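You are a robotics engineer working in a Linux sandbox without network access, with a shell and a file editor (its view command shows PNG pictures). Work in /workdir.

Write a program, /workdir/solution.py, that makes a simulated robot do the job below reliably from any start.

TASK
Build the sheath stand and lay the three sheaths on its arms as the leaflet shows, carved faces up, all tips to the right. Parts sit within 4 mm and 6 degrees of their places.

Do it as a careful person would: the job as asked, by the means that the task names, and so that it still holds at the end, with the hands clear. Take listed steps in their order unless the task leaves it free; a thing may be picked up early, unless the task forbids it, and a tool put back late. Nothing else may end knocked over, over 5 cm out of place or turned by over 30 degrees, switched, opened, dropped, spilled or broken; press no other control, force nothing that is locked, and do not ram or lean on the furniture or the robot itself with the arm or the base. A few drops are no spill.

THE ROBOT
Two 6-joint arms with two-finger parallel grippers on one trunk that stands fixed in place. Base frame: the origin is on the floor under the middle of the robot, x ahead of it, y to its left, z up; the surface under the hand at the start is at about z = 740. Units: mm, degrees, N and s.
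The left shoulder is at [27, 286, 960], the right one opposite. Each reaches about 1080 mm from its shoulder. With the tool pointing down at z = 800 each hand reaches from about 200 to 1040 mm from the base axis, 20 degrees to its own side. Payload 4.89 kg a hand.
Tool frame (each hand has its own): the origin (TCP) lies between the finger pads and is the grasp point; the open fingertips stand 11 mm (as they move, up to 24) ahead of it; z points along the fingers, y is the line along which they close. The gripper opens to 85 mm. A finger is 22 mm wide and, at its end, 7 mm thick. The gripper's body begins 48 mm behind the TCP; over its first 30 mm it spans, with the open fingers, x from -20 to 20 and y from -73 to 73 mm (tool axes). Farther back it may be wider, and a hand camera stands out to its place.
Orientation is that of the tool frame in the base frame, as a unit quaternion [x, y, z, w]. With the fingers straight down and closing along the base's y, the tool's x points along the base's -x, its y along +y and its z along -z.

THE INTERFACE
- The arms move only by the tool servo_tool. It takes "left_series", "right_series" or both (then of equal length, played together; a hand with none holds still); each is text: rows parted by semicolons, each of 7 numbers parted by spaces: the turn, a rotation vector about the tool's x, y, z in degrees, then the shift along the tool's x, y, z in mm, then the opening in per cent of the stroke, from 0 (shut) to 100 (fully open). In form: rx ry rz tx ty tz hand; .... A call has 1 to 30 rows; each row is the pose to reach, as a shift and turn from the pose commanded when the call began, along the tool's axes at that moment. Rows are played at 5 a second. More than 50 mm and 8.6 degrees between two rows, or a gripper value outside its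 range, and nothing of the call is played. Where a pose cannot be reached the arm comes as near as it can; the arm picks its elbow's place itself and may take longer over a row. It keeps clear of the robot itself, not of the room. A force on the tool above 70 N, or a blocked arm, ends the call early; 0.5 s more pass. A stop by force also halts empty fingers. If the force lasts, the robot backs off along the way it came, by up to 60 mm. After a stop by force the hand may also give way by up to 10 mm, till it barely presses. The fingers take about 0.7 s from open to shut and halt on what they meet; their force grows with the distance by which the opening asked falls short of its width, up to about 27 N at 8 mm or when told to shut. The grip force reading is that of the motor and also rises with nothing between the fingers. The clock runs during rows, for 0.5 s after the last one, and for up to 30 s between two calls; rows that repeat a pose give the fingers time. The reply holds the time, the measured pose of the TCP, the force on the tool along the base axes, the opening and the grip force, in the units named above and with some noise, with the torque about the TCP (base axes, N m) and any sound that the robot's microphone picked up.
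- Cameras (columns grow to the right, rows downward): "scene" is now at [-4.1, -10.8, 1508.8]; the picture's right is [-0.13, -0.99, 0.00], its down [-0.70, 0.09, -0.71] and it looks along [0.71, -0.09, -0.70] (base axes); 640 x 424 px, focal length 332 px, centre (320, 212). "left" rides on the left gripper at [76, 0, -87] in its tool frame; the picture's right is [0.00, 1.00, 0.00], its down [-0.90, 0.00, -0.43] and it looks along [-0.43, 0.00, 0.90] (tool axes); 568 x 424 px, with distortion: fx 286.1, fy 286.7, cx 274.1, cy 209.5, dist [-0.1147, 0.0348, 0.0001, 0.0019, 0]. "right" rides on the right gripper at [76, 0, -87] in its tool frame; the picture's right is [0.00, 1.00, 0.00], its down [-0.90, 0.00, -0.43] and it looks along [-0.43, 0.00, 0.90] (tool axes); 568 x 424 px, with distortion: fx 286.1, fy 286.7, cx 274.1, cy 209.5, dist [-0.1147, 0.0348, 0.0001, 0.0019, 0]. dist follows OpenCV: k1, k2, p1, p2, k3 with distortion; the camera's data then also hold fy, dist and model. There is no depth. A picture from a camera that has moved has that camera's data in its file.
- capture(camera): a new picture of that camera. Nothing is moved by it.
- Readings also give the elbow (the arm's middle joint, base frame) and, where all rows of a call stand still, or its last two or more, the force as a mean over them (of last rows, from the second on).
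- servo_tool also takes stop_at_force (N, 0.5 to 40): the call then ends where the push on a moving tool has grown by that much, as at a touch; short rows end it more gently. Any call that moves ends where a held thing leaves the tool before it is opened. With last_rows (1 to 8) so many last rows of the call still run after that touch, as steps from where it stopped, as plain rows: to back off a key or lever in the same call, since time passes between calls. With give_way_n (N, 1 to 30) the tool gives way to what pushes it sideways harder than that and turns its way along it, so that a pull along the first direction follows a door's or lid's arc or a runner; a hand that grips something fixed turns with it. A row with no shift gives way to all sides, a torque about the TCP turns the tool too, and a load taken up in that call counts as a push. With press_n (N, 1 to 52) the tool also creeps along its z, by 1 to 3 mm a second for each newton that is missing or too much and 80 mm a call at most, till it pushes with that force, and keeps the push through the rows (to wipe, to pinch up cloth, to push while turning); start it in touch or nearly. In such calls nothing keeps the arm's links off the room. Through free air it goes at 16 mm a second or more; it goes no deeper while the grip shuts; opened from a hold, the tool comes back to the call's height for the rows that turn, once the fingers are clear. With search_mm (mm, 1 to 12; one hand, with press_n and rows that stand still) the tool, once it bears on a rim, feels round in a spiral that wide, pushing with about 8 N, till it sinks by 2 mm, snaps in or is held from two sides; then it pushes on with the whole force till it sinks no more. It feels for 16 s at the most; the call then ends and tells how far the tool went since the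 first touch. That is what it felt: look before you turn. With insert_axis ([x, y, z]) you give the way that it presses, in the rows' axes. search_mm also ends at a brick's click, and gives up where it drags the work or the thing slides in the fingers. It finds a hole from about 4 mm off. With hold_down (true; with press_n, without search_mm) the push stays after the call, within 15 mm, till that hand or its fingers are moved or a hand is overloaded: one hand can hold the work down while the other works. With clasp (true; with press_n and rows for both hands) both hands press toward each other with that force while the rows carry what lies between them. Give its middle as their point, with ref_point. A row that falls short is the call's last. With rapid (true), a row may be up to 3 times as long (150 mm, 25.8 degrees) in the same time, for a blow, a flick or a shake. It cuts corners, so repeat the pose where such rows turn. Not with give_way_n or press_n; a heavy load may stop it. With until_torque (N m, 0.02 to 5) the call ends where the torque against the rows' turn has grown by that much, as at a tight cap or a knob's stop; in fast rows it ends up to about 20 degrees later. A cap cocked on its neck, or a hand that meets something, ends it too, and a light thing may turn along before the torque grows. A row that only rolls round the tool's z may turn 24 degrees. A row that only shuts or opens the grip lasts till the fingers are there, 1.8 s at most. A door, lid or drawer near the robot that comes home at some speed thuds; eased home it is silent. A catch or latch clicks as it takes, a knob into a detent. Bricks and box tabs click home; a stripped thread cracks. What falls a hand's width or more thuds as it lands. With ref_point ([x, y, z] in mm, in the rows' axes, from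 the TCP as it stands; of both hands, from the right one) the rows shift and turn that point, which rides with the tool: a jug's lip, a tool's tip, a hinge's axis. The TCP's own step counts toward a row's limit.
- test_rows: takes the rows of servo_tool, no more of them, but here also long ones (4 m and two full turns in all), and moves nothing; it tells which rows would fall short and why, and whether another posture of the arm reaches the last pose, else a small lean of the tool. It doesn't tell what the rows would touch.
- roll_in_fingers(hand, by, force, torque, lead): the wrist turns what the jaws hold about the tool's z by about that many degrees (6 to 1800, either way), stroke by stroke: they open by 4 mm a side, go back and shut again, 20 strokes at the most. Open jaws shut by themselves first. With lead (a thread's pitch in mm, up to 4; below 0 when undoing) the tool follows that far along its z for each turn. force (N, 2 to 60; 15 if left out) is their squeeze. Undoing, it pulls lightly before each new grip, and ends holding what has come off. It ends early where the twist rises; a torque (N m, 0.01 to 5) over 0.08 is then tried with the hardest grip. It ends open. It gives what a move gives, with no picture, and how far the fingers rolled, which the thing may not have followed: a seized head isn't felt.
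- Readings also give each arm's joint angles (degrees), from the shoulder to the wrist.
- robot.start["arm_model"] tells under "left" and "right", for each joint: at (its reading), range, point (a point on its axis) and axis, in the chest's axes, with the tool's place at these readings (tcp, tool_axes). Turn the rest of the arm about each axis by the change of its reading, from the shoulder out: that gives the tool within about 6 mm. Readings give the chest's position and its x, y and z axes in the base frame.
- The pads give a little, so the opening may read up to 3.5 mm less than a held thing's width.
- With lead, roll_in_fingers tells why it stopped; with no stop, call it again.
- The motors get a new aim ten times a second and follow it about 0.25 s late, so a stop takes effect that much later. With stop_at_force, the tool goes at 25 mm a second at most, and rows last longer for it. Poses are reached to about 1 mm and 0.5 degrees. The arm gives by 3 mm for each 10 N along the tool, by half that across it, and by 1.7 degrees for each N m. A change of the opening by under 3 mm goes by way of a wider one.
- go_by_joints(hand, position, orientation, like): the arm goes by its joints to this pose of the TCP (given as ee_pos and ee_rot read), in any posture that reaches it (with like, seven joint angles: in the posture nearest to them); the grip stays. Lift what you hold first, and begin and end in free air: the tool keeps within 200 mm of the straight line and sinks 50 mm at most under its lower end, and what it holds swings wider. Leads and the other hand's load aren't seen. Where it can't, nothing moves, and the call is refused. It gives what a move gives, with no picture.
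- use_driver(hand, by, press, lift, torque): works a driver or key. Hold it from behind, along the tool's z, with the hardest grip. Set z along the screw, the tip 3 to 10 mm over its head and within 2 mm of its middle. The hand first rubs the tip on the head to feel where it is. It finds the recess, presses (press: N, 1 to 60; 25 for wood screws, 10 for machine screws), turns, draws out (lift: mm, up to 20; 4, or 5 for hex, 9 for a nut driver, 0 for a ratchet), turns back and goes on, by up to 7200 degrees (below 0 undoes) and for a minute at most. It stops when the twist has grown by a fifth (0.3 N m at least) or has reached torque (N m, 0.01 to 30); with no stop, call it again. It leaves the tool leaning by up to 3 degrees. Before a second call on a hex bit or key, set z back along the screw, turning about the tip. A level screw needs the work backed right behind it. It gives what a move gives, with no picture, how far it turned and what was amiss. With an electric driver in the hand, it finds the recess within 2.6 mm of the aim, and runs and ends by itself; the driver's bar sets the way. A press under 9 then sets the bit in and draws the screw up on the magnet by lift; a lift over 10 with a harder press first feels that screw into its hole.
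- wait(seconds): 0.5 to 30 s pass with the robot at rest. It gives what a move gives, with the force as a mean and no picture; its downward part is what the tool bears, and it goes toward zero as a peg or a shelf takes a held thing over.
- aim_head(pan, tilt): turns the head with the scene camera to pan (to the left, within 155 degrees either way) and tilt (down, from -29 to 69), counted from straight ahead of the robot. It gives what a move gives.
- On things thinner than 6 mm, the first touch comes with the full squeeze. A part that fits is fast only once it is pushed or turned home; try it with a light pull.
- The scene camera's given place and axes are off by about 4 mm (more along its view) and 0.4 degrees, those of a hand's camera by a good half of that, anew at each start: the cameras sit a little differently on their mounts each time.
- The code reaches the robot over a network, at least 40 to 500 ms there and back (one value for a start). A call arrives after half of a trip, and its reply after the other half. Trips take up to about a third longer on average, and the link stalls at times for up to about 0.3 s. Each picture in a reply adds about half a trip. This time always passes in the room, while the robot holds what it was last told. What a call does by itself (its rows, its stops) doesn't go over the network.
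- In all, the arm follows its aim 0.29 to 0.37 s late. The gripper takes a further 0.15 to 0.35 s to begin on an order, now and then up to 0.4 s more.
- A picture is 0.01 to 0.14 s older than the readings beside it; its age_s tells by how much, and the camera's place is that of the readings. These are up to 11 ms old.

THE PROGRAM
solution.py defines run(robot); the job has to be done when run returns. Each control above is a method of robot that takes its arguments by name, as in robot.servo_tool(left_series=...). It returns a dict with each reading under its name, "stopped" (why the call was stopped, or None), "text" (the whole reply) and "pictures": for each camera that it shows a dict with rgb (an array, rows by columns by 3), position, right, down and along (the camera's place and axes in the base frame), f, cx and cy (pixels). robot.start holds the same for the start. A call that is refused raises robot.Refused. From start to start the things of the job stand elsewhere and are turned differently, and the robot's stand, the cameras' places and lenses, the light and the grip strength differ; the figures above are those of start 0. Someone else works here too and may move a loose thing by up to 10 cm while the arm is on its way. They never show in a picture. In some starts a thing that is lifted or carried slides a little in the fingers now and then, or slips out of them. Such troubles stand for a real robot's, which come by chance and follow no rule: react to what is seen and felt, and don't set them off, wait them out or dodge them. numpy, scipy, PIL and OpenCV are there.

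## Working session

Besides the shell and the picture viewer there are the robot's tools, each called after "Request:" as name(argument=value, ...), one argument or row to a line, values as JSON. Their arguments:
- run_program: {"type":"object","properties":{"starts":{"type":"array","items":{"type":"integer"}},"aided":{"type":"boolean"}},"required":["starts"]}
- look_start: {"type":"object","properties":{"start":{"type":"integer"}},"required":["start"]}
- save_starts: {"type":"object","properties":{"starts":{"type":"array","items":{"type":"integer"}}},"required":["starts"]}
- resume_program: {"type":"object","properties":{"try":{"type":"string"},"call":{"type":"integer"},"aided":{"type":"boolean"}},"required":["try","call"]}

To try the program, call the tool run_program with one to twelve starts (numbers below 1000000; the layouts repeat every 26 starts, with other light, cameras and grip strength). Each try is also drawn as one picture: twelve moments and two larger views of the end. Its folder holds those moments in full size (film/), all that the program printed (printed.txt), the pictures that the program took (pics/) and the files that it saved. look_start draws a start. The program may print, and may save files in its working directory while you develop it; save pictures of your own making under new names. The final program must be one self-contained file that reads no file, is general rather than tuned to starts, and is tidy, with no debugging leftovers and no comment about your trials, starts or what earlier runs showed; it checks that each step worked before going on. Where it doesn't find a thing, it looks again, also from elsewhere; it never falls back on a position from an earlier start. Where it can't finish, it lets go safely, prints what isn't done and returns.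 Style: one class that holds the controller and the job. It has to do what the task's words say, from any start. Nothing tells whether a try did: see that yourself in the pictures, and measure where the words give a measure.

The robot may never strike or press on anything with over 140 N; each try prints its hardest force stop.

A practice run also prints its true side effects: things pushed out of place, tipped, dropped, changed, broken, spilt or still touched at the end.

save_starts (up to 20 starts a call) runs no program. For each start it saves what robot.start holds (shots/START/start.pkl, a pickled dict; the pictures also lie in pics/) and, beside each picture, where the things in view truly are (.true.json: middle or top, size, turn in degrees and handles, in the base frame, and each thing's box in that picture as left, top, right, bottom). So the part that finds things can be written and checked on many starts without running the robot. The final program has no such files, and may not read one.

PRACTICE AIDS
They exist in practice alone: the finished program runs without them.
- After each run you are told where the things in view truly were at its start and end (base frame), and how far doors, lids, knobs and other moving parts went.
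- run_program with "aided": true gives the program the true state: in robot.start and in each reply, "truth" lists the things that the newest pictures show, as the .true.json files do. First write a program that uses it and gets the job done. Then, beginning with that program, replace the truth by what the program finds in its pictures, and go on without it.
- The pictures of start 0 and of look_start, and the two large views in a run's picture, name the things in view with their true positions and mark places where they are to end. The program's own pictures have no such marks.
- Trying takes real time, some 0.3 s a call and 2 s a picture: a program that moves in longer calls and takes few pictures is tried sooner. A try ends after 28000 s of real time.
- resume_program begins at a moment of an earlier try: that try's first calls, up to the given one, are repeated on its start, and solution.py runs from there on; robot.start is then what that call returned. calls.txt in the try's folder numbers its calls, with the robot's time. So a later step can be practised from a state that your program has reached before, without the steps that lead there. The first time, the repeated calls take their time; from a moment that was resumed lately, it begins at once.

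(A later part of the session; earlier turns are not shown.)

```bash
cd /workdir && cat src/25_robot.py src/30_vision.py
```

```text
# ---------------------------------------------------------------- the robot's body

SHOULDER = np.array([60.0, 420.0, 960.0])       # of the left arm; the right one is its mirror image
UPPER_ARM, FOREARM, WRIST_SIDE, WRIST, TOOL = 425.0, 392.0, 134.0, 100.0, 242.0
JOINT_LOW = np.array([-80, -40, 17, 5, 14, -171])
JOINT_HIGH = np.array([80, 105, 150, 265, 145, 171])
MIRROR = {"left": np.eye(4), "right": np.diag([1.0, -1, 1, 1])}
STROKE = 85.0
CAMERA = facing((-.431, 0, .9024), np.array([-.9024, 0, -.431]), (76, 0, -87))


def fingertip(width):
    """How far the fingertips stand ahead of the TCP at this opening."""
    return np.sqrt(57.15 ** 2 - (width / 2 - 4.9) ** 2) - 32.6


def gripper(width):
    """Boxes round a hand at an opening, in the tool's frame; the four of the fingers come first."""
    half, tip = width / 2, fingertip(width)
    fingers, links = [], []
    for s in (1, -1):
        knee = (0, s * (57 + half * .2), -58 - half * .45)
        fingers += [box((-11, 11), (s * half, s * (half + 7)), (tip - 38, tip)),
                    box((-9, 9), (s * half, s * (half + 12)), (tip - 38, tip - 4))]
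        links += [box((-14, 14), (s * (half + 1), s * (half + 28)), (tip - 51, tip - 38)),
                  bar((0, s * (half + 8), tip - 40), (0, s * 12.7, -77), 20, 7),
                  bar((0, s * (half + 24), tip - 43), knee, 14, 8), bar(knee, (0, s * 30, -82), 14, 8)]
    body = [box((-20, 20), (-24, 24), (-80, -47)), box((-20, 20), (-43, 43), (-95, -66)),
            box((-61, -30), (-19, 19), (-113, -76)), box((-22, 22), (-14, 14), (-24, 3), CAMERA),
            box((30, 70), (-12, 12), (-122, -98))]
    return np.array(fingers + links + body + drum(39, (-190, -84)) + drum(43, (-298, -190)))


GRIPPERS = np.array([gripper(width) for width in np.arange(STROKE + 1)])


def hands_at(tools, widths):
    """Boxes (..., k, 3, 5) round a hand at each of the poses and openings."""
    return placed(tools, GRIPPERS[np.clip(np.round(widths), 0, STROKE).astype(int)])


def joints(hand, T):
    """Joint angles (..., 6) for tool poses, with the elbow up; the elbow's is 0 where a pose is too far."""
    T = MIRROR[hand] @ T @ MIRROR[hand]
    z = T[..., :3, 2]
    wrist = T[..., :3, 3] - TOOL * z - SHOULDER
    away = np.maximum(np.hypot(wrist[..., 0], wrist[..., 1]), WRIST_SIDE)
    pan = np.arctan2(wrist[..., 1], wrist[..., 0]) + np.arcsin(WRIST_SIDE / away)
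    c, s = np.cos(pan), np.sin(pan)
    swing = np.arccos(np.clip(z[..., 0] * s - z[..., 1] * c, -1, 1))
    pitch = np.arctan2(-z[..., 0] * c - z[..., 1] * s, -z[..., 2])
    out = wrist[..., 0] * c + wrist[..., 1] * s - WRIST * np.cos(pitch)
    up = wrist[..., 2] + WRIST * np.sin(pitch)
    elbow = np.arccos(np.clip((out ** 2 + up ** 2 - UPPER_ARM ** 2 - FOREARM ** 2) / (2 * UPPER_ARM * FOREARM), -1, 1))
    lift = np.arctan2(out, up) - np.arctan2(FOREARM * np.sin(elbow), UPPER_ARM + FOREARM * np.cos(elbow))
    axis = np.stack([c * np.cos(pitch), s * np.cos(pitch), -np.sin(pitch)], -1)
    roll = np.arctan2((axis * T[..., :3, 1]).sum(-1), -(axis * T[..., :3, 0]).sum(-1))
    return np.degrees(np.stack([-pan, lift, elbow, lift + elbow - pitch, swing, -roll], -1))


def leeway(q):
    """Degrees that the tightest joint has left; below 0 where the pose is out of reach."""
    return np.minimum(q - JOINT_LOW, JOINT_HIGH - q).min(-1)


def posture(hand, q):
    """Tool poses (n, 4, 4) and boxes round the arm's links (n, 5, 3, 5) for joint angles (n, 6)."""
    pan, lift, elbow, bend, swing, roll = np.radians(q).T[:, :, None]
    out, side = np.cos(pan) * EX - np.sin(pan) * EY, np.sin(pan) * EX + np.cos(pan) * EY
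    upper, lower, axis = (np.sin(a) * out + np.cos(a) * EZ
                          for a in (lift, lift + elbow, lift + elbow - bend + np.pi / 2))
    at_elbow = SHOULDER + UPPER_ARM * upper
    at_wrist = at_elbow + FOREARM * lower
    z = np.sin(swing) * np.cross(side, axis) - np.cos(swing) * side
    x = -np.cos(roll) * axis + np.sin(roll) * np.cross(z, axis)
    T = np.tile(np.eye(4), (len(q), 1, 1))
    T[:, :3] = np.stack([x, np.cross(z, x), z, at_wrist - WRIST_SIDE * side + WRIST * axis + TOOL * z], -1)
    links = [(upper, SHOULDER + UPPER_ARM / 2 * upper - 138 * side, (55, 55, UPPER_ARM / 2)),
             (lower, at_elbow - 72 * side, (58, 130, 58)),
             (lower, at_elbow + FOREARM / 2 * lower - 7 * side, (42, 42, FOREARM / 2)),
             (axis, at_wrist - 20 * side, (41, 75, 41)), (axis, at_wrist - WRIST_SIDE * side, (41, 41, 54))]
    boxes = np.stack([np.stack([np.cross(side, along), side, along, middle, np.broadcast_to(half, middle.shape)], -1)
                      for along, middle, half in links], 1)
    return MIRROR[hand] @ T @ MIRROR[hand], placed(MIRROR[hand], boxes)


def limbs(hand, tools, widths):
    """Boxes (n, k, 3, 5) round an arm and its hand at each tool pose; the last eleven are the bulky ones."""
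    return np.hstack([hands_at(tools, widths), posture(hand, joints(hand, tools))[1]])


# ---------------------------------------------------------------- pictures

# Hues as (log red/green, log green/blue), counted from the table's own: the two ends of each one's range.
HUES = {"table": ((0, 0), (.01, .01)), "oak": ((.13, .13), (.22, .27)), "rosewood": ((.12, -.055), (.21, -.03)),
        "red": ((.38, .02), (.65, .08)), "pale": ((.02, .115), (.05, .17)), "brass": ((-.02, .3), (.25, 1.2)),
        "grey": ((-.13, -.11), (-.3, -.35))}
FAR = 560.0                         # what is farther from a camera is too small to judge
SURE = .42                          # the score from which a fit is believed
SEEK = (9, 7, 5, 4, 3, 2)           # how far, in pixels, each round of a fit looks for an edge
COLOUR_AXES = np.array([[.5, .6, .4], [1.8, -1.8, 0], [.5, .9, -1.4]], np.float32)


def hues_of(rgb):
    """For each pixel: log red/green, log green/blue and log brightness."""
    r, g, b = cv2.split(np.log(cv2.GaussianBlur(rgb.astype(np.float32), (0, 0), .7) + 4))
    return np.dstack([r - g, g - b, g])


def commonest(hues, start, radii):
    """The densest hue near a first guess, with its brightness."""
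    for radius in radii:
        near = np.linalg.norm(hues[:, :2] - start[:2], axis=1) < radius
        if near.sum() > 300:
            start = np.median(hues[near], axis=0)
    return start


def materials(hues, table):
    """For each material, a picture of how likely each pixel is to show it."""
    light = hues[..., 2] - table[2]
    u, v = hues[..., 0] - table[0] + .06 * light, hues[..., 1] - table[1] + .04 * light
    spread = .028 + .9 * np.exp(-hues[..., 2])
    odds = {}
    for name, (a, b) in HUES.items():
        du, dv = b[0] - a[0], b[1] - a[1]
        share = np.clip(((u - a[0]) * du + (v - a[1]) * dv) / (du * du + dv * dv), 0, 1)
        miss = np.hypot(u - a[0] - share * du, v - a[1] - share * dv) / spread
        odds[name] = (1 + miss * miss / 6) ** -4 * (.3 if name == "brass" else 1)
    odds["pale"] = odds["pale"] / (1 + np.exp(-(light + .25) * 8))
    total = sum(odds.values()) + 1e-3
    shares = {name: (p / total).astype(np.float32) for name, p in odds.items()}
    shares["paper"] = (shares["grey"] * (light > .1)).astype(np.float32)
    return shares


def project(view, local):
    """Pixel places of points given in the camera's frame."""
    depth = np.maximum(local[..., 2], 1.0)
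    x, y = local[..., 0] / depth, local[..., 1] / depth
    k1, k2, p1, p2, k3 = view.dist
    r = np.minimum(x * x + y * y, 3.0)
    gain = 1 + r * (k1 + r * (k2 + r * k3))
    return np.stack([(x * gain + 2 * p1 * x * y + p2 * (r + 2 * x * x)) * view.fx + view.cx,
                     (y * gain + 2 * p2 * x * y + p1 * (r + 2 * y * y)) * view.fy + view.cy], -1)


def within(view, pixels, margin=3):
    rows, columns = view.rgb.shape[:2]
    return ((pixels > margin) & (pixels < np.array([columns, rows]) - 1 - margin)).all(-1)


def sample(image, pixels):
    """The image's values at an (n, m) array of pixel places."""
    pixels = pixels.astype(np.float32)
    return cv2.remap(image, pixels[..., 0], pixels[..., 1], cv2.INTER_LINEAR, borderMode=cv2.BORDER_REPLICATE)


def edges_seen(model, T, eye, screens):
    """Indices of the edge points that show from the eye when the part stands at T, and how much would unscreened."""
    local = carry(inverse(T), eye)
    sight = unit(local - model.points)
    one, two = ((n * sight).sum(1) for n in model.normals)
    most, least = np.maximum(one, two), np.minimum(one, two)
    outline = (most > 0) & (least <= 0)
    shown = np.select([model.sharpness == SMOOTH, model.sharpness == RIDGE],
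                      [outline, outline & (most > .1) | (least > .15)], least > .15)
    index = np.nonzero(shown & (np.abs((model.along * sight).sum(1)) < .95))[0]
    index = index[~hidden(model.points[index], local, model.core, -0.4)]
    return index[~hidden(carry(T, model.points[index]), eye, screens, 0.5)], model.share[index].sum()


def edge_lines(view, model, T, index):
    """For edge points of a part at T in the camera's frame: where they show, how far each can be trusted,
    and how it moves across its edge with the part's and the camera's pose."""
    local = carry(T, model.points[index])
    pixels = project(view, local)
    along = unit(project(view, local + model.along[index] @ T[:3, :3].T) - pixels)
    normals = np.stack([-along[:, 1], along[:, 0]], 1)
    pull = ((project(view, local + np.eye(3)[:, None] * .1) - pixels) * normals).sum(2).T * 10
    own = pull @ T[:3, :3]
    inside = within(view, pixels) & (local[:, 2] > 30) & (local[:, 2] < FAR)
    return Record(pixels=pixels, normals=normals, share=model.share[index] * inside,
                  blur=np.hypot(1, .5 * view.fx / np.maximum(local[:, 2], 30)),
                  by_part=np.hstack([own, np.radians(np.cross(model.points[index], own))]),
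                  by_camera=-np.hstack([pull, np.radians(np.cross(local, pull))]))


def nearest_edges(view, pixels, normals, reach):
    """Offset along each normal to the likeliest edge in the picture, and how clear that edge is."""
    steps = np.arange(-reach - 1.5, reach + 1.75, 0.5)
    line = pixels[:, None] + normals[:, None] * steps[:, None]
    side = np.stack([normals[:, 1], -normals[:, 0]], 1)[:, None]
    profile = sum(sample(view.soft, line + side * k) for k in (-1, 0, 1)) / 3
    slope = np.linalg.norm(profile[:, 4:] - profile[:, :-4], axis=2)
    level = profile[..., :1].mean(1) + 30
    steps, before, here, after = steps[3:-3], slope[:, :-2], slope[:, 1:-1], slope[:, 2:]
    clear = np.where((here >= before) & (here > after), 1 - np.exp(-(here / level / 0.09) ** 2), 0)
    best = (clear * (here / level) ** .3 * np.exp(-(steps / reach) ** 2)).argmax(1)
    pick = np.arange(len(best)), best
    bend = np.minimum(before[pick] - 2 * here[pick] + after[pick], -1e-6)
    return steps[best] + np.clip((before[pick] - after[pick]) / bend / 4, -.3, .3), clear[pick]


def outline_mask(view, boxes):
    """Picture mask of what the boxes cover."""
    mask = np.zeros(view.rgb.shape[:2], np.uint8)
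    if len(boxes):
        for local in carry(inverse(view.T), corners_of(boxes)):
            if local[:, 2].min() > 8:
                hull = cv2.convexHull(np.round(project(view, local) * 4).astype(np.int32))
                cv2.fillConvexPoly(mask, hull, 1, shift=2)
    return mask


def in_sight(view, pixels, screens, margin=3):
    """Which pixel places are in the picture, and clear of the robot and the screens."""
    blind = cv2.dilate(outline_mask(view, np.concatenate([screens, view.body])), np.ones((margin, margin), np.uint8))
    return within(view, pixels, margin) & (sample(blind, pixels) == 0)


def plan_view(views, stuff, grid, screens):
    """How surely each point of a level grid shows the material (-1 to 1; 0 where no picture sees it)."""
    total, weights = np.zeros(grid.shape[:2]), np.zeros(grid.shape[:2])
    for view in views:
        local = carry(inverse(view.T), grid)
        pixels = project(view, local)
        seen = in_sight(view, pixels, screens) & (local[..., 2] > 30)
        weight = seen * ((view.T[2, 3] - grid[0, 0, 2]) / np.linalg.norm(local, axis=-1)) ** 4
        total += weight * (2 * sample(view.stuff[stuff], pixels) - 1)
        weights += weight
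    return (total / (weights + .01)).astype(np.float32)


def matches(evidence, cell, half, count):
    """The best places for a rectangle on a plan view: (score, row, column, heading)."""
    reach = int(np.hypot(*half) / cell) + 7
    i, j = np.mgrid[-reach:reach + 1, -reach:reach + 1] * cell
    best, turns = np.full(evidence.shape, -9.0), np.zeros(evidence.shape)
    for turn in np.arange(0, 180, 5) if half[0] > 1.5 * half[1] else [0]:
        c, s, _ = heading(turn)
        beyond = np.maximum(np.abs(i * c + j * s) - half[0], np.abs(j * c - i * s) - half[1])
        inner, outer = beyond < 0, (beyond > 4) & (beyond < 11)
        kernel = (inner / inner.sum() - .5 * outer / outer.sum()).astype(np.float32)
        score = cv2.filter2D(evidence, -1, kernel, borderType=cv2.BORDER_CONSTANT) / 1.5
        turns[score > best] = turn
        best = np.maximum(best, score)
    found = []
    for _ in range(count):
        row, column = np.unravel_index(best.argmax(), best.shape)
        found.append((best[row, column], row, column, turns[row, column]))
        across, along = np.mgrid[:best.shape[0], :best.shape[1]]
        c, s, _ = heading(turns[row, column])
        i, j = (across - row) * cell, (along - column) * cell
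        best[(np.abs(i * c + j * s) < half[0]) & (np.abs(j * c - i * s) < half[1] + 8)] = -9
    return found


def lying(model, up, at, turn, level=TABLE):
    """Pose of a part that rests with one of its axes up and its longest level axis at a heading."""
    long = np.eye(3)[np.argmax(model.half * (np.abs(up) < .5))]
    T = facing(EZ, heading(turn)) @ inverse(facing(up, long))
    T[:3, 3] = at[0], at[1], level - (model.corners @ up).min()
    return T


def firmness(shifts, turns):
    """Weights for a fit, from how far each shift (mm) and turn (degrees) may well be off."""
    return np.diag(1 / np.concatenate([np.broadcast_to(shifts, 3), np.broadcast_to(turns, 3)]) ** 2.0)


def firmness_about(axis, along, across, about, tilt):
    """The same, for a thing that can go wrong in one way along an axis and in another across it."""
    one = np.outer(axis, axis)
    weights = np.zeros((6, 6))
    weights[:3, :3] = one / along ** 2 + (np.eye(3) - one) / across ** 2
    weights[3:, 3:] = one / about ** 2 + (np.eye(3) - one) / tilt ** 2
    return weights


def resting(T):
    """Fit weights for a part that lies on the table."""
    return firmness_about(T[2, :3], .03, 30, 20, .03)


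def fit(guesses, views, reaches, mount_weights=np.eye(12) * 1e7):
    """Moves each guess (model, T, firm, screens, hand) till its edges lie on those in the pictures.

    A guess with a hand has its T in that tool's frame. Each guess gets a score from 0 to 1, its
    support (how many more edge points agree than would by chance) and its sight (the share of it
    that the best view shows). The mounts of the hand cameras are fitted too, as far as their
    weights allow; their corrections and new weights are returned.
    """
    mounts = {hand: np.eye(4) for hand in HANDS}
    firsts = np.array([*mounts.values()] + [guess.T for guess in guesses])
    for round_, reach in enumerate((*reaches, reaches[-1])):
        backs = inverse(np.array([*mounts.values()] + [guess.T for guess in guesses])) @ firsts
        normal = block_diag(mount_weights, *(guess.firm for guess in guesses))
        pull = normal @ np.hstack([backs[:, :3, 3], turn_of(backs)]).ravel()
        for k, guess in enumerate(guesses):
            agreeing, seen, guess.sight = 0.0, 3.0, 0.0
            if round_ % 3 == 0:
                guess.shown = {}
            for n, view in enumerate(views):
                eye = view.T @ mounts[view.hand]
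                T = view.tools[guess.hand] @ guess.T if guess.hand else guess.T
                if n not in guess.shown:
                    guess.shown[n] = edges_seen(guess.model, T, eye[:3, 3], np.concatenate([guess.screens, view.body]))
                index, whole = guess.shown[n]
                if len(index) < 4:
                    continue
                rows = edge_lines(view, guess.model, inverse(eye) @ T, index)
                offset, clear = nearest_edges(view, rows.pixels, rows.normals, reach)
                weight = clear * rows.share / rows.blur ** 2 / (1 + (offset * 3.5 / reach) ** 2) ** 2
                change = np.hstack([rows.by_camera, rows.by_part])
                slots = np.r_[np.arange(6) + 6 * HANDS.index(view.hand), np.arange(6) + 12 + 6 * k]
                normal[np.ix_(slots, slots)] += change.T @ (change * weight[:, None])
                pull[slots] += change.T @ (weight * offset)
                beside = sample(view.stuff[guess.model.stuff],
                                rows.pixels[:, None] + rows.normals[:, None] * [[-3], [-1.5], [1.5], [3]])
                own_stuff = np.where(guess.model.sharpness[index] == INLAY, beside[:, 3] - beside[:, 0],
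                                     beside[:, 1:3].max(1))
                agreeing += rows.share @ (clear * np.exp(-(offset / rows.blur / 1.1) ** 2) * (.5 + .5 * own_stuff))
                seen += rows.share.sum()
                guess.sight = max(guess.sight, rows.share.sum() / whole)
            guess.score, guess.support = agreeing / seen, agreeing - seen / 4
        if round_ < len(reaches):
            steps = [pose(step[:3], step[3:]) for step in np.linalg.solve(normal, pull).reshape(-1, 6)]
            mounts = {hand: mounts[hand] @ step for hand, step in zip(HANDS, steps)}
            for guess, step in zip(guesses, steps[2:]):
                guess.T = guess.T @ step
    return mounts, inverse(inverse(normal)[:12, :12])


def moved(guess, T, **changes):
    """A copy of a guess at another pose."""
    return Record(**{**vars(guess), "T": T, **changes})


def carving(view, model, T, screens):
    """How much more marked the face toward +z of a sheath at T is where its arcs would be; NaN if that is not seen."""
    half = model.half[0]
    grid = level_grid((20 - half, .7 * half), (-12, 12.1), .5, 9.7)
    x, y = grid[..., 0], grid[..., 1]
    pixels = project(view, carry(inverse(view.T) @ T, grid))
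    grey = cv2.GaussianBlur(np.log(sample(view.rgb, pixels).sum(2) + 30.0), (0, 0), 1.6)
    marks = np.abs(cv2.Sobel(grey, -1, 0, 2))
    sharp = np.linalg.norm(np.gradient(pixels, axis=(0, 1)), axis=-1).min(0) > .5
    wood = sharp & in_sight(view, pixels, screens, 9) & (np.min([np.abs(x - half * band) for band in BANDS], 0) > 10)
    off = np.min([np.abs(np.hypot(x - half * along, y - across) - 15.2) for along, across in ARCS], 0)
    arcs, plain = marks[wood & (off < 1.5) & (np.abs(y) > 3)], marks[wood & (off > 3.5)]
    return np.median(arcs) / (np.median(plain) + 1e-6) if min(len(arcs), len(plain)) > 400 else np.nan


def face_up(guess, view):
    """1 if a view shows that a sheath's carved face is where the guess has it, -1 if it is opposite, else 0."""
    T = view.tools[guess.hand] @ guess.T if guess.hand else guess.T
    side = np.sign(carry(inverse(T), view.T[:3, 3])[2])
    ratios = np.array([carving(view, guess.model, T @ pose(EX * shift, EX * 90 * (1 - side)), guess.screens)
                       for shift in (-10, 0, 10)])
    return side if (ratios > 2.6).any() else -side if (ratios < 1.8).all() else 0


def righted(guess, views):
    """The pose of a fitted guess, turned over or half round if its carving or its small features speak for that."""
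    if guess.score < SURE:
        return guess.T
    if guess.model.carved:
        return guess.T @ pose(turn=EX * 180 * (sum(face_up(guess, view) for view in views) < 0))
    own, rival = moved(guess, guess.T), moved(guess, guess.T @ pose(turn=EZ * 180))
    fit([own, rival], views, (3, 2))
    return rival.T if rival.support > own.support + 4 else guess.T


def refit(guess, views, *rings):
    """The guess fitted close to where it is, unless it fits clearly better farther off.

    Each ring holds further poses to start from; it is tried only while the fit is poor.
    """
    rings = ([guess.T], *rings)
    fit([guess], views, (3, 3, 2, 2))
    for starts, enough in zip(rings, (1, .6, .48)):
        if guess.score < enough:
            rivals = [moved(guess, T) for T in starts]
            for k in range(0, len(rivals), 50):
                fit(rivals[k:k + 50], views, SEEK)
            best = max(rivals, key=lambda rival: rival.score)
            guess = best if best.score > guess.score + .06 else guess
    return guess


def around(T, mm, axes):
    """The pose shifted both ways along some of its own axes."""
    return [T @ pose(axis * shift) for axis in axes for shift in (-mm, mm)]


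def weights_from(view, eye, model, T, screens):
    """The fit weights that a picture from the eye's pose would give for a part at T."""
    rows = edge_lines(view, model, inverse(eye) @ T, edges_seen(model, T, eye[:3, 3], screens)[0])
    return rows.by_part.T @ (rows.by_part * (rows.share / rows.blur ** 2 / 2)[:, None])


def doubt(weights, point):
    """How far a point of a part may well be off, in mm, under these fit weights."""
    change = np.hstack([np.eye(3), np.radians(np.cross(np.eye(3), point)).T])
    return np.sqrt(np.trace(change @ inverse(weights) @ change.T))


def make_view(picture, hand, mount, table, tools, body):
    """A picture made ready for fitting; its table hue is found anew, starting from the given one."""
    axes = Rotation.from_matrix(np.column_stack([picture[k] for k in ("right", "down", "along")])).as_matrix()
    view = Record(hand=hand, rgb=picture["rgb"], T=pose(picture["position"], axes) @ mount, tools=tools, body=body,
                  fx=picture["f"], fy=picture.get("fy", picture["f"]), cx=picture["cx"], cy=picture["cy"],
                  dist=picture.get("dist", np.zeros(5)))
    view.soft = cv2.GaussianBlur(view.rgb.astype(np.float32), (0, 0), .6) @ COLOUR_AXES.T
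    hues = hues_of(view.rgb)
    local = carry(inverse(view.T), level_grid((680, 1060), (-540, 540), 5.0))
    pixels = project(view, local)
    on_table = sample(hues, pixels)[within(view, pixels) & (local[..., 2] > 30)]
    view.table = (commonest(on_table, np.median(on_table, axis=0), (.1, .06, .04, .03)) if table is None
                  else commonest(on_table, table, (.04, .03)))
    view.stuff = materials(hues, view.table)
    return view


def level_grid(x, y, cell, level=TABLE):
    return np.stack(np.meshgrid(np.arange(*x, cell), np.arange(*y, cell), [level], indexing="ij"), -1)[:, :, 0]


def find_leaflet(views):
    """Pose of the middle of the leaflet's lower edge, with x leading away behind it, or None."""
    grid = level_grid((850, 1300), (-600, 600), 3.0)
    paper = cv2.blur(plan_view(views, "paper", grid, np.zeros((0, 3, 5))), (5, 3)) > 0
    rows = paper.argmax(0)
    edge = grid[rows, np.arange(len(rows))][paper.any(0)]
    best, found = 40, None
    for turn in np.arange(-30, 31, .5):
        away = edge @ heading(turn)
        on_line = np.abs(away - away[:, None]) < 3
        if len(edge) and on_line.sum(1).max() > best:
            points = edge[on_line[on_line.sum(1).argmax()]]
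            best, found = len(points), pose(np.percentile(points, (2, 98), axis=0).mean(0), EZ * turn)
    return found


def find_lying(model, views, screens, wanted, rests, region, level=TABLE):
    """Guesses for parts of one kind that lie flat on a level, the best first; screens hide what is known."""
    guesses, cell = [], 2.0 if model.half.max() < 50 else 3.0
    for axis in dict.fromkeys(np.abs(up).argmax() for up in rests):
        grid = level_grid(*region, cell, level + 1.2 * model.half[axis])
        half = np.sort(np.delete(model.half, axis))[::-1]
        for score, row, column, turn in matches(plan_view(views, model.stuff, grid, screens), cell, half, wanted + 2):
            if score < .2:
                break
            at = grid[row, column]
            turns = turn + np.arange(0, 360, 180 if half[0] > 1.5 * half[1] or axis == 2 else 30)
            ways = [lying(model, up, at + heading(way) * slide, way, level) for up in rests if up[axis] for way in turns
                    for slide in ((0,) if half[0] < 115 else (-9, 0, 9))]
            ways = [Record(model=model, T=T, firm=resting(T), screens=screens, hand=None) for T in ways]
            fit(ways, sorted(views, key=lambda view: -sight_of(view, at))[:3], SEEK)
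            guesses += ways
    chosen = []
    for guess in sorted(guesses, key=lambda guess: -guess.score):
        taken = [placed(other.T, model.boxes) for other in chosen] + [screens]
        if guess.sight > .3 and gaps(placed(guess.T, model.boxes)[None], np.concatenate(taken))[0] > -3:
            chosen.append(guess)
    return chosen[:wanted]


def best_lying(guess, view):
    """A lying part's pose in a close view: as guessed, unless it fits clearly better shifted or on another side."""
    model, (x, y), reach = guess.model, guess.T[:2, 3], guess.model.half.max() + 40
    others = find_lying(model, [view], guess.screens, 1, model.rests, ((x - reach, x + reach), (y - reach, y + reach)))
    starts = []
    for T in [guess.T] + [other.T for other in others if max(apart(other.T, guess.T)) > 12]:
        along = T[:3, model.half.argmax()] * (1, 1, 0)
        starts += [shifted(T, along * a + np.cross(EZ, along) * b) for a in range(-12, 13, 6) for b in (-2, 2)]
    rivals = [moved(guess, T, firm=resting(T)) for T in starts]
    fit([guess, *rivals], [view], SEEK)
    best = max(rivals, key=lambda rival: rival.support)
    return righted(best if best.score > max(guess.score + .08, SURE) else guess, [view])


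def unexplained(views, stuff, middle, screens, alike):
    """The largest lumps of a material round a place that the known things of that material do not explain."""
    cell = 4.0
    grid = np.stack(np.meshgrid(*(np.arange(-240, 241, cell),) * 2, np.arange(3, 270, cell), indexing="ij"), -1)
    grid = (grid + (*middle[:2], TABLE)).reshape(len(grid), -1, 3)
    votes = []
    for view in views:
        pixels = project(view, carry(inverse(view.T), grid))
        votes.append(in_sight(view, pixels, alike, 5) * np.where(sample(view.stuff[stuff], pixels) > .35, 1, -1))
    lump = (np.array(votes) > 0).sum(0) > 1
    votes = np.array([vote[lump] * ~hidden(grid[lump], view.T[:3, 3], screens, 1) for vote, view in zip(votes, views)])
    lump[lump] = (votes.sum(0) > 1) & (votes.min(0) >= 0)
    labels = ndimage.label(ndimage.binary_dilation(lump.reshape(len(grid), len(grid), -1), iterations=3))[0]
    labels = labels.reshape(lump.shape)[lump]
    sizes = np.bincount(labels, minlength=1)
    return [grid[lump][labels == label] for label in np.argsort(-sizes)[:3] if sizes[label] > 12]


def find_fallen(model, views, screens, lump):
    """The best guess, if any, for a part that may lie in any way, on or against other things, round a lump of points."""
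    middle, long = lump.mean(0), np.eye(3)[model.half.argmax()]
    axis = np.linalg.eigh(np.cov(lump.T))[1][:, -1]
    ends = np.percentile((lump - middle) @ axis, (1, 99))
    spare = abs(model.half.max() - (ends[1] - ends[0]) / 2)
    turns = TURNS[:40] if model.half.max() < 20 else [
        facing(axis * end, EZ + EX / 99) @ pose(turn=EZ * roll) @ inverse(facing(long, np.roll(long, 1)))
        for end in (1, -1) for roll in range(0, 360, 45)]
    starts = [shifted(T, middle + axis * (ends.mean() + shift)) @ pose((long - 1) * model.balance)
              for T in turns for shift in np.linspace(-spare, spare, 2 + int(spare / 7))]
    for _ in range(2):
        guesses = [Record(model=model, T=T, firm=firmness(10, 20), screens=screens, hand=None) for T in starts]
        for k in range(0, len(guesses), 50):
            fit(guesses[k:k + 50], views, (9, 9, *SEEK))
        boxes = placed(np.array([guess.T for guess in guesses]), model.boxes)
        possible = (gaps(boxes, screens) > -4) & (lowest(boxes) > TABLE - 4)
        best = sorted((guess for guess, fits in zip(guesses, possible) if fits and guess.sight > .3),
                      key=lambda guess: -guess.score)[:2]
        starts = [T @ pose(turn=long * roll) for guess in best for T in [guess.T, *around(guess.T, 7, np.eye(3))]
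                  for roll in (0, -20, 20, 180)] or starts[:1]
    return best[:1]


def sight_of(view, point):
    """How well a view shows a point: 0 if not at all, more from nearer and nearer the picture's middle."""
    local = carry(inverse(view.T), point)
    shown = within(view, project(view, local), 15) and not hidden(point[None], view.T[:3, 3], view.body)[0]
    return shown * max(local[2], 0) ** 2 / np.linalg.norm(local) ** 3
```

```bash
cd /workdir && cat src/35_grips.py
```

```text
# ---------------------------------------------------------------- grips and paths

DEPTH = 12.0                        # how far the fingertips reach past the point that they pinch
PLAY = 12.0                         # how much wider than a part the fingers open
STANDOFF = 60.0                     # how far behind its grip a hand stops to look
LIFT = np.array([(0, 0, 20), (0, 0, 45)])


def backed(tools, distance):
    """Tool poses moved back along their own z."""
    return shifted(tools, -tools[..., :3, 2] * np.asarray(distance)[..., None])


def lowest(boxes):
    return (boxes[..., 2, 3] - (np.abs(boxes[..., 2, :3]) * boxes[..., 4]).sum(-1)).min(-1)


def subset(grips, index):
    return Record(tools=grips.tools[index], widths=grips.widths[index], costs=grips.costs[index])


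@lru_cache(maxsize=None)
def grips_of(name):
    """Every way to pinch a part: the tool's poses in its frame, the widths, and how poor each grip is."""
    model, found = KIT[name], []
    for axis, width, points in model.pinches:
        slanted = axis.max() < 1
        for point, side, turn in product(points, (1, -1), range(0, 360, 10)):
            z = pose(turn=axis * turn)[:3, :3] @ (EX if slanted else np.roll(axis, 1))
            found.append((facing(z, axis * side, point + z * (DEPTH - fingertip(width))), width,
                          (np.linalg.norm(point - model.balance) / 40) ** 2 + 8 * slanted))
    grips = Record(**{key: np.array(column) for key, column in zip(("tools", "widths", "costs"), zip(*found))})
    opened, shut = hands_at(grips.tools, grips.widths + PLAY), hands_at(grips.tools, grips.widths)
    grips = subset(grips, (gaps(opened, model.boxes, 3) > 2) & (gaps(shut[:, 4:], model.boxes, 3) > 0))
    count = len(model.twins) if len(model.twins) > 2 else 1
    return Record(tools=(model.twins[:count, None] @ grips.tools).reshape(-1, 4, 4),
                  widths=np.tile(grips.widths, count), costs=np.tile(grips.costs, count))


def grips_from_above(name, T):
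    """The grips on a part at T that come from above, drawn back till the fingertips clear the table or the base."""
    grips = grips_of(name)
    tools, levels = T @ grips.tools, TABLE + np.array([[0], [2 * KIT["base"].half[2]]])
    steep, tips = -tools[:, 2, 2], lowest(hands_at(tools, grips.widths)[:, :4])
    back = np.maximum(levels + 1.5 - tips, 0) / np.maximum(steep, .01)
    usable = (back < DEPTH + 2) & (steep > [[.6], [.25]])
    grips, back = subset(grips, np.nonzero(usable)[1]), back[usable]
    grips.tools, grips.costs = backed(grips.tools, back), grips.costs * 4 + (back / 9) ** 2
    return grips


def way_out(part, fixed):
    """Shifts by which a lying part comes free: straight up, or else low, out from under what is above it."""
    def squeeze(way):
        shifts = np.concatenate([np.linspace(a, b, 4) for a, b in zip([0 * EZ, *way], way)])
        room = gaps(placed(np.array([shifted(part.T, shift) for shift in shifts]), part.model.boxes), fixed, 4)
        return max(room[0] - room.min(), 2)

    turns = sorted(range(0, 360, 30), key=lambda turn: abs(turn - 180))
    return min([LIFT] + [np.outer((0, 35, 70, 70), heading(turn)) + np.outer((4, 4, 4, 45), EZ) for turn in turns],
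               key=squeeze)


def pokes(spots):
    """Tool poses, turned and tilted in many ways, that have the lower edge of the shut fingertips at one of the spots."""
    tools = np.array([pose(turn=EZ * turn) @ pose(turn=EY * tilt) @ facing(-EZ, EY)
                      @ pose((-11 * np.sign(tilt), 0, -fingertip(0)))
                      for turn in range(0, 360, 20) for tilt in range(-68, 69, 15)])
    return np.concatenate([shifted(tools, spot) for spot in spots])


def spots_behind(part, move):
    """Places for a fingertip that is to push a lying part along."""
    points, back = carry(part.T, part.model.points), -unit(move)
    middle = carry(part.T, part.model.balance)
    reach = ((points - middle) @ back)[np.abs((points - middle) @ np.cross(EZ, back)) < 11].max()
    return [(*(middle + back * (reach + gap))[:2], points[:, 2].min() + 2) for gap in (17, 30)]


def spots_on(part):
    """Places along the top of a lying part for a fingertip that is to draw it along."""
    points, long = carry(part.T, part.model.points), part.T[:3, part.model.half.argmax()] * part.model.half.max()
    return [(*spot[:2], points[np.hypot(*(points - spot).T[:2]) < 30, 2].max())
            for spot in part.T[:3, 3] + np.outer((0, -.4, .4, -.8, .8), long)]


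def clearance(boxes, fixed, limit=20.0):
    """Gap between each set of limbs and the fixed boxes or the table, less a margin for all but the fingers."""
    return np.min([gaps(boxes[:, :4], fixed, limit), gaps(boxes[:, 4:-5], fixed, limit + 2) - 2,
                   gaps(boxes[:, -5:], fixed, limit + 8) - 8, lowest(boxes[:, 4:]) - TABLE - 5], axis=0)


def room_at(hand, tools, widths, fixed, limit=20.0):
    """An arm's clearance at each tool pose; far below 0 where that is out of reach or in the table."""
    boxes = limbs(hand, tools, widths)
    possible = (leeway(joints(hand, tools)) > 0) & (lowest(boxes[:, :4]) > TABLE)
    return np.where(possible, clearance(boxes, fixed, limit), -99)


def strain(hand, tools, widths, way, fixed, costs, enough=40, least=1.0):
    """The costs plus a charge for each tight place; infinite where there is less than the least room.

    At each pose the hand has to come or go along its fingers while they are open, and along the
    shifts of the way while they are shut. Only the most promising poses are examined.
    """
    ends = [tools, backed(tools, STANDOFF), shifted(tools, way[-1])]
    slack = np.min([leeway(joints(hand, end)) for end in ends], axis=0)
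    costs = np.where(slack > 1 + least, costs + 8 / np.maximum(slack, 1), np.inf)
    order = np.argsort(costs)[:np.isfinite(costs).sum()]
    result = np.full(len(costs), np.inf)
    for start in range(0, min(len(order), 6000), 150):
        index, gap = order[start:start + 150], 20.0
        for shift, back, extra in ([(0, b, PLAY) for b in (0, 20, 40, STANDOFF)] + [(s, 0, 0) for s in (0, *way)]):
            if len(index):
                poses = backed(shifted(tools[index], shift), back)
                gap = np.minimum(gap, room_at(hand, poses, widths[index] + extra, fixed))
                index, gap = index[gap > least], gap[gap > least]
        result[index] = costs[index] + 10 / (gap + 1)
        if np.isfinite(result).sum() >= enough:
            break
    return result


def crowding(grips, grip, width):
    """The grips' costs, with a charge for coming near the other hand, which has a grip on the same part."""
    other = np.concatenate([hands_at(backed(grip, back), width + extra)
                            for back, extra in ((0, 0), (0, PLAY), (30, PLAY), (STANDOFF, PLAY))])
    gap = np.min([gaps(hands_at(backed(grips.tools, back), grips.widths + PLAY), other, 40)
                  for back in (0, STANDOFF)], axis=0)
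    return np.where(gap > 12, grips.costs + 40 / np.maximum(gap, 1), np.inf)


def effort(a, b):
    """Rough seconds that an arm needs between two sets of joint angles."""
    return np.linalg.norm((a - b) * (1.6, 1.6, 1.2, 1, 1, .8), axis=-1) / 40


def sweep(hand, a, b, mm, degrees):
    """Tool poses from one set of joint angles to another, in steps no longer than those given."""
    probe = posture(hand, np.linspace(a, b, 13))[0]
    far, turn = apart(probe[:-1], probe[1:])
    count = max(int(np.ceil(12 * max(far.max() / mm, turn.max() / degrees))), 1)
    return posture(hand, np.linspace(a, b, count + 1))[0]


def straight(A, B, mm=40.0, degrees=7.5):
    """Tool poses along the straight line from A to B, without A."""
    far, turn = apart(A, B)
    count = max(int(np.ceil(max(far / mm, turn / degrees))), 1)
    return [between(A, B, (k + 1) / count) for k in range(count)]


def slides(T, moves, count):
    """Poses (n, count, 4, 4) of a part that slides from T by each move (x, y, turn); the shift is done early."""
    shares = np.linspace(0, 1, count)
    turns = Rotation.from_rotvec(np.outer(moves[:, 2, None] * shares, EZ), degrees=True).as_matrix()
    poses = np.tile(T, (len(moves), count, 1, 1))
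    poses[..., :3, :3] = turns.reshape(-1, count, 3, 3) @ T[:3, :3]
    poses[..., :2, 3] += moves[:, None, :2] * np.minimum(2.5 * shares, 1)[:, None]
    return poses


def grazes(ways, fixed):
    """Which ways, each a row of boxes, come near the fixed boxes, and nearer than they begin."""
    return gaps(ways, fixed, 20) < gaps(ways[:, :1], fixed, 20) - 2


def route(hand, start, goal, width, fixed, margin, load=(), front=0, lane=0):
    """Tool poses of a free way from start to goal for a hand, or None.

    Its load, boxes in the tool's frame, is kept over the table, which begins at x = front. As far as
    can be it goes low and along x = lane, where a fall does least harm.
    """
    def room(tools):
        boxes = limbs(hand, tools, width)
        gap, tips = clearance(boxes, fixed), lowest(boxes[:, :4]) - TABLE
        if len(load):
            loads = placed(tools, load)
            gap = np.min([gap, gaps(loads, fixed, 20), lowest(loads) - TABLE, loads[..., 0, 3].mean(1) - front], axis=0)
        return np.min([gap, tips, np.maximum(tips - 15, 1)], axis=0)

    def free(a, b):
        tools = sweep(hand, a, b, 12, 4)
        ways = [np.add(*apart(end, tools)) for end in (start, goal)]
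        needed = np.minimum(margin, np.min([gap - 1 + way / 8 for gap, way in zip(end_gaps, ways)], axis=0))
        return (room(tools) >= needed).all()

    end_gaps = np.minimum(room(np.array([start, goal])), 10)
    side, halfway = MIRROR[hand][1, 1], between(start, goal, .5)
    stops = [start, goal]
    stops += [shifted(backed(end, back), shift) for end in (start, goal) for back in (0, 70)
              for shift in ((0, 0, 0), (0, 0, 50), (0, 0, 130), (0, 0, 240), (-70, 0, 40), (-30, 120 * side, 90))]
    if margin < 15:
        stops += [shifted(end, heading(turn) * 80) for end in (start, goal) for turn in range(0, 360, 45)]
        stops += [backed(end, back) for end in (start, goal) for back in (35, 130)]
    stops += [shifted(halfway, (x, 0, z)) for x in (0, -90) for z in (80, 200)]
    stops += [pose((x, y * side, 1080), end[:3, :3])
              for x, y in product((600, 710), (150, 400)) for end in (start, goal, PARKED[hand])]
    for turned, end, height in product((start, halfway, goal), (start, goal), (45, 90)) if len(load) else ():
        boxes, y = placed(turned, load), placed(end, load)[:, 1, 3].mean()
        floor = lowest(np.concatenate([boxes, hands_at(turned, width)]))
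        stops.append(shifted(turned, np.subtract((lane, y, TABLE + height), (*boxes[:, :2, 3].mean(0), floor))))
    q = joints(hand, np.array(stops))
    q = q[(leeway(q) > 1) & (room(np.array(stops)) > min(margin, 5)) | (np.arange(len(q)) < 2)]
    lengths, known = effort(q[:, None], q) + .3, set()
    if len(load):
        loads = placed(posture(hand, np.linspace(q[:, None], q[None], 7)[1::2].reshape(-1, 6))[0], load)
        peril = np.abs(lowest(loads) - TABLE) / 100 * (1 + ((loads[..., 0, 3].mean(1) - lane) / 100) ** 2)
        lengths *= 1 + peril.reshape(3, len(q), len(q)).mean(0)
    for _ in range(900):
        before = dijkstra(lengths, indices=1, return_predecessors=True)[1]
        if before[0] < 0:
            return None
        path = [0]
        while path[-1] != 1:
            path.append(before[path[-1]])
        for i, j in zip(path, path[1:]):
            if (i, j) not in known and not free(q[i], q[j]):
                lengths[i, j] = lengths[j, i] = np.inf
                break
            known.add((i, j))
        else:
            return [T for i, j in zip(path, path[1:]) for T in sweep(hand, q[i], q[j], 42, 7.6)[1:]]
    return None


def camera_at(place, turn=0.0, pitch=0.0):
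    """Tool pose that has its camera at the place, turned about the vertical and pitched forward from straight down."""
    T = pose(turn=EZ * turn) @ pose(turn=-EY * pitch) @ facing(-EZ, EY)
    return shifted(T, place - carry(T, CAMERA[:3, 3]))


PARKED = {hand: MIRROR[hand] @ camera_at((480, 380, 1160), 0, 5) @ MIRROR[hand] for hand in HANDS}
```

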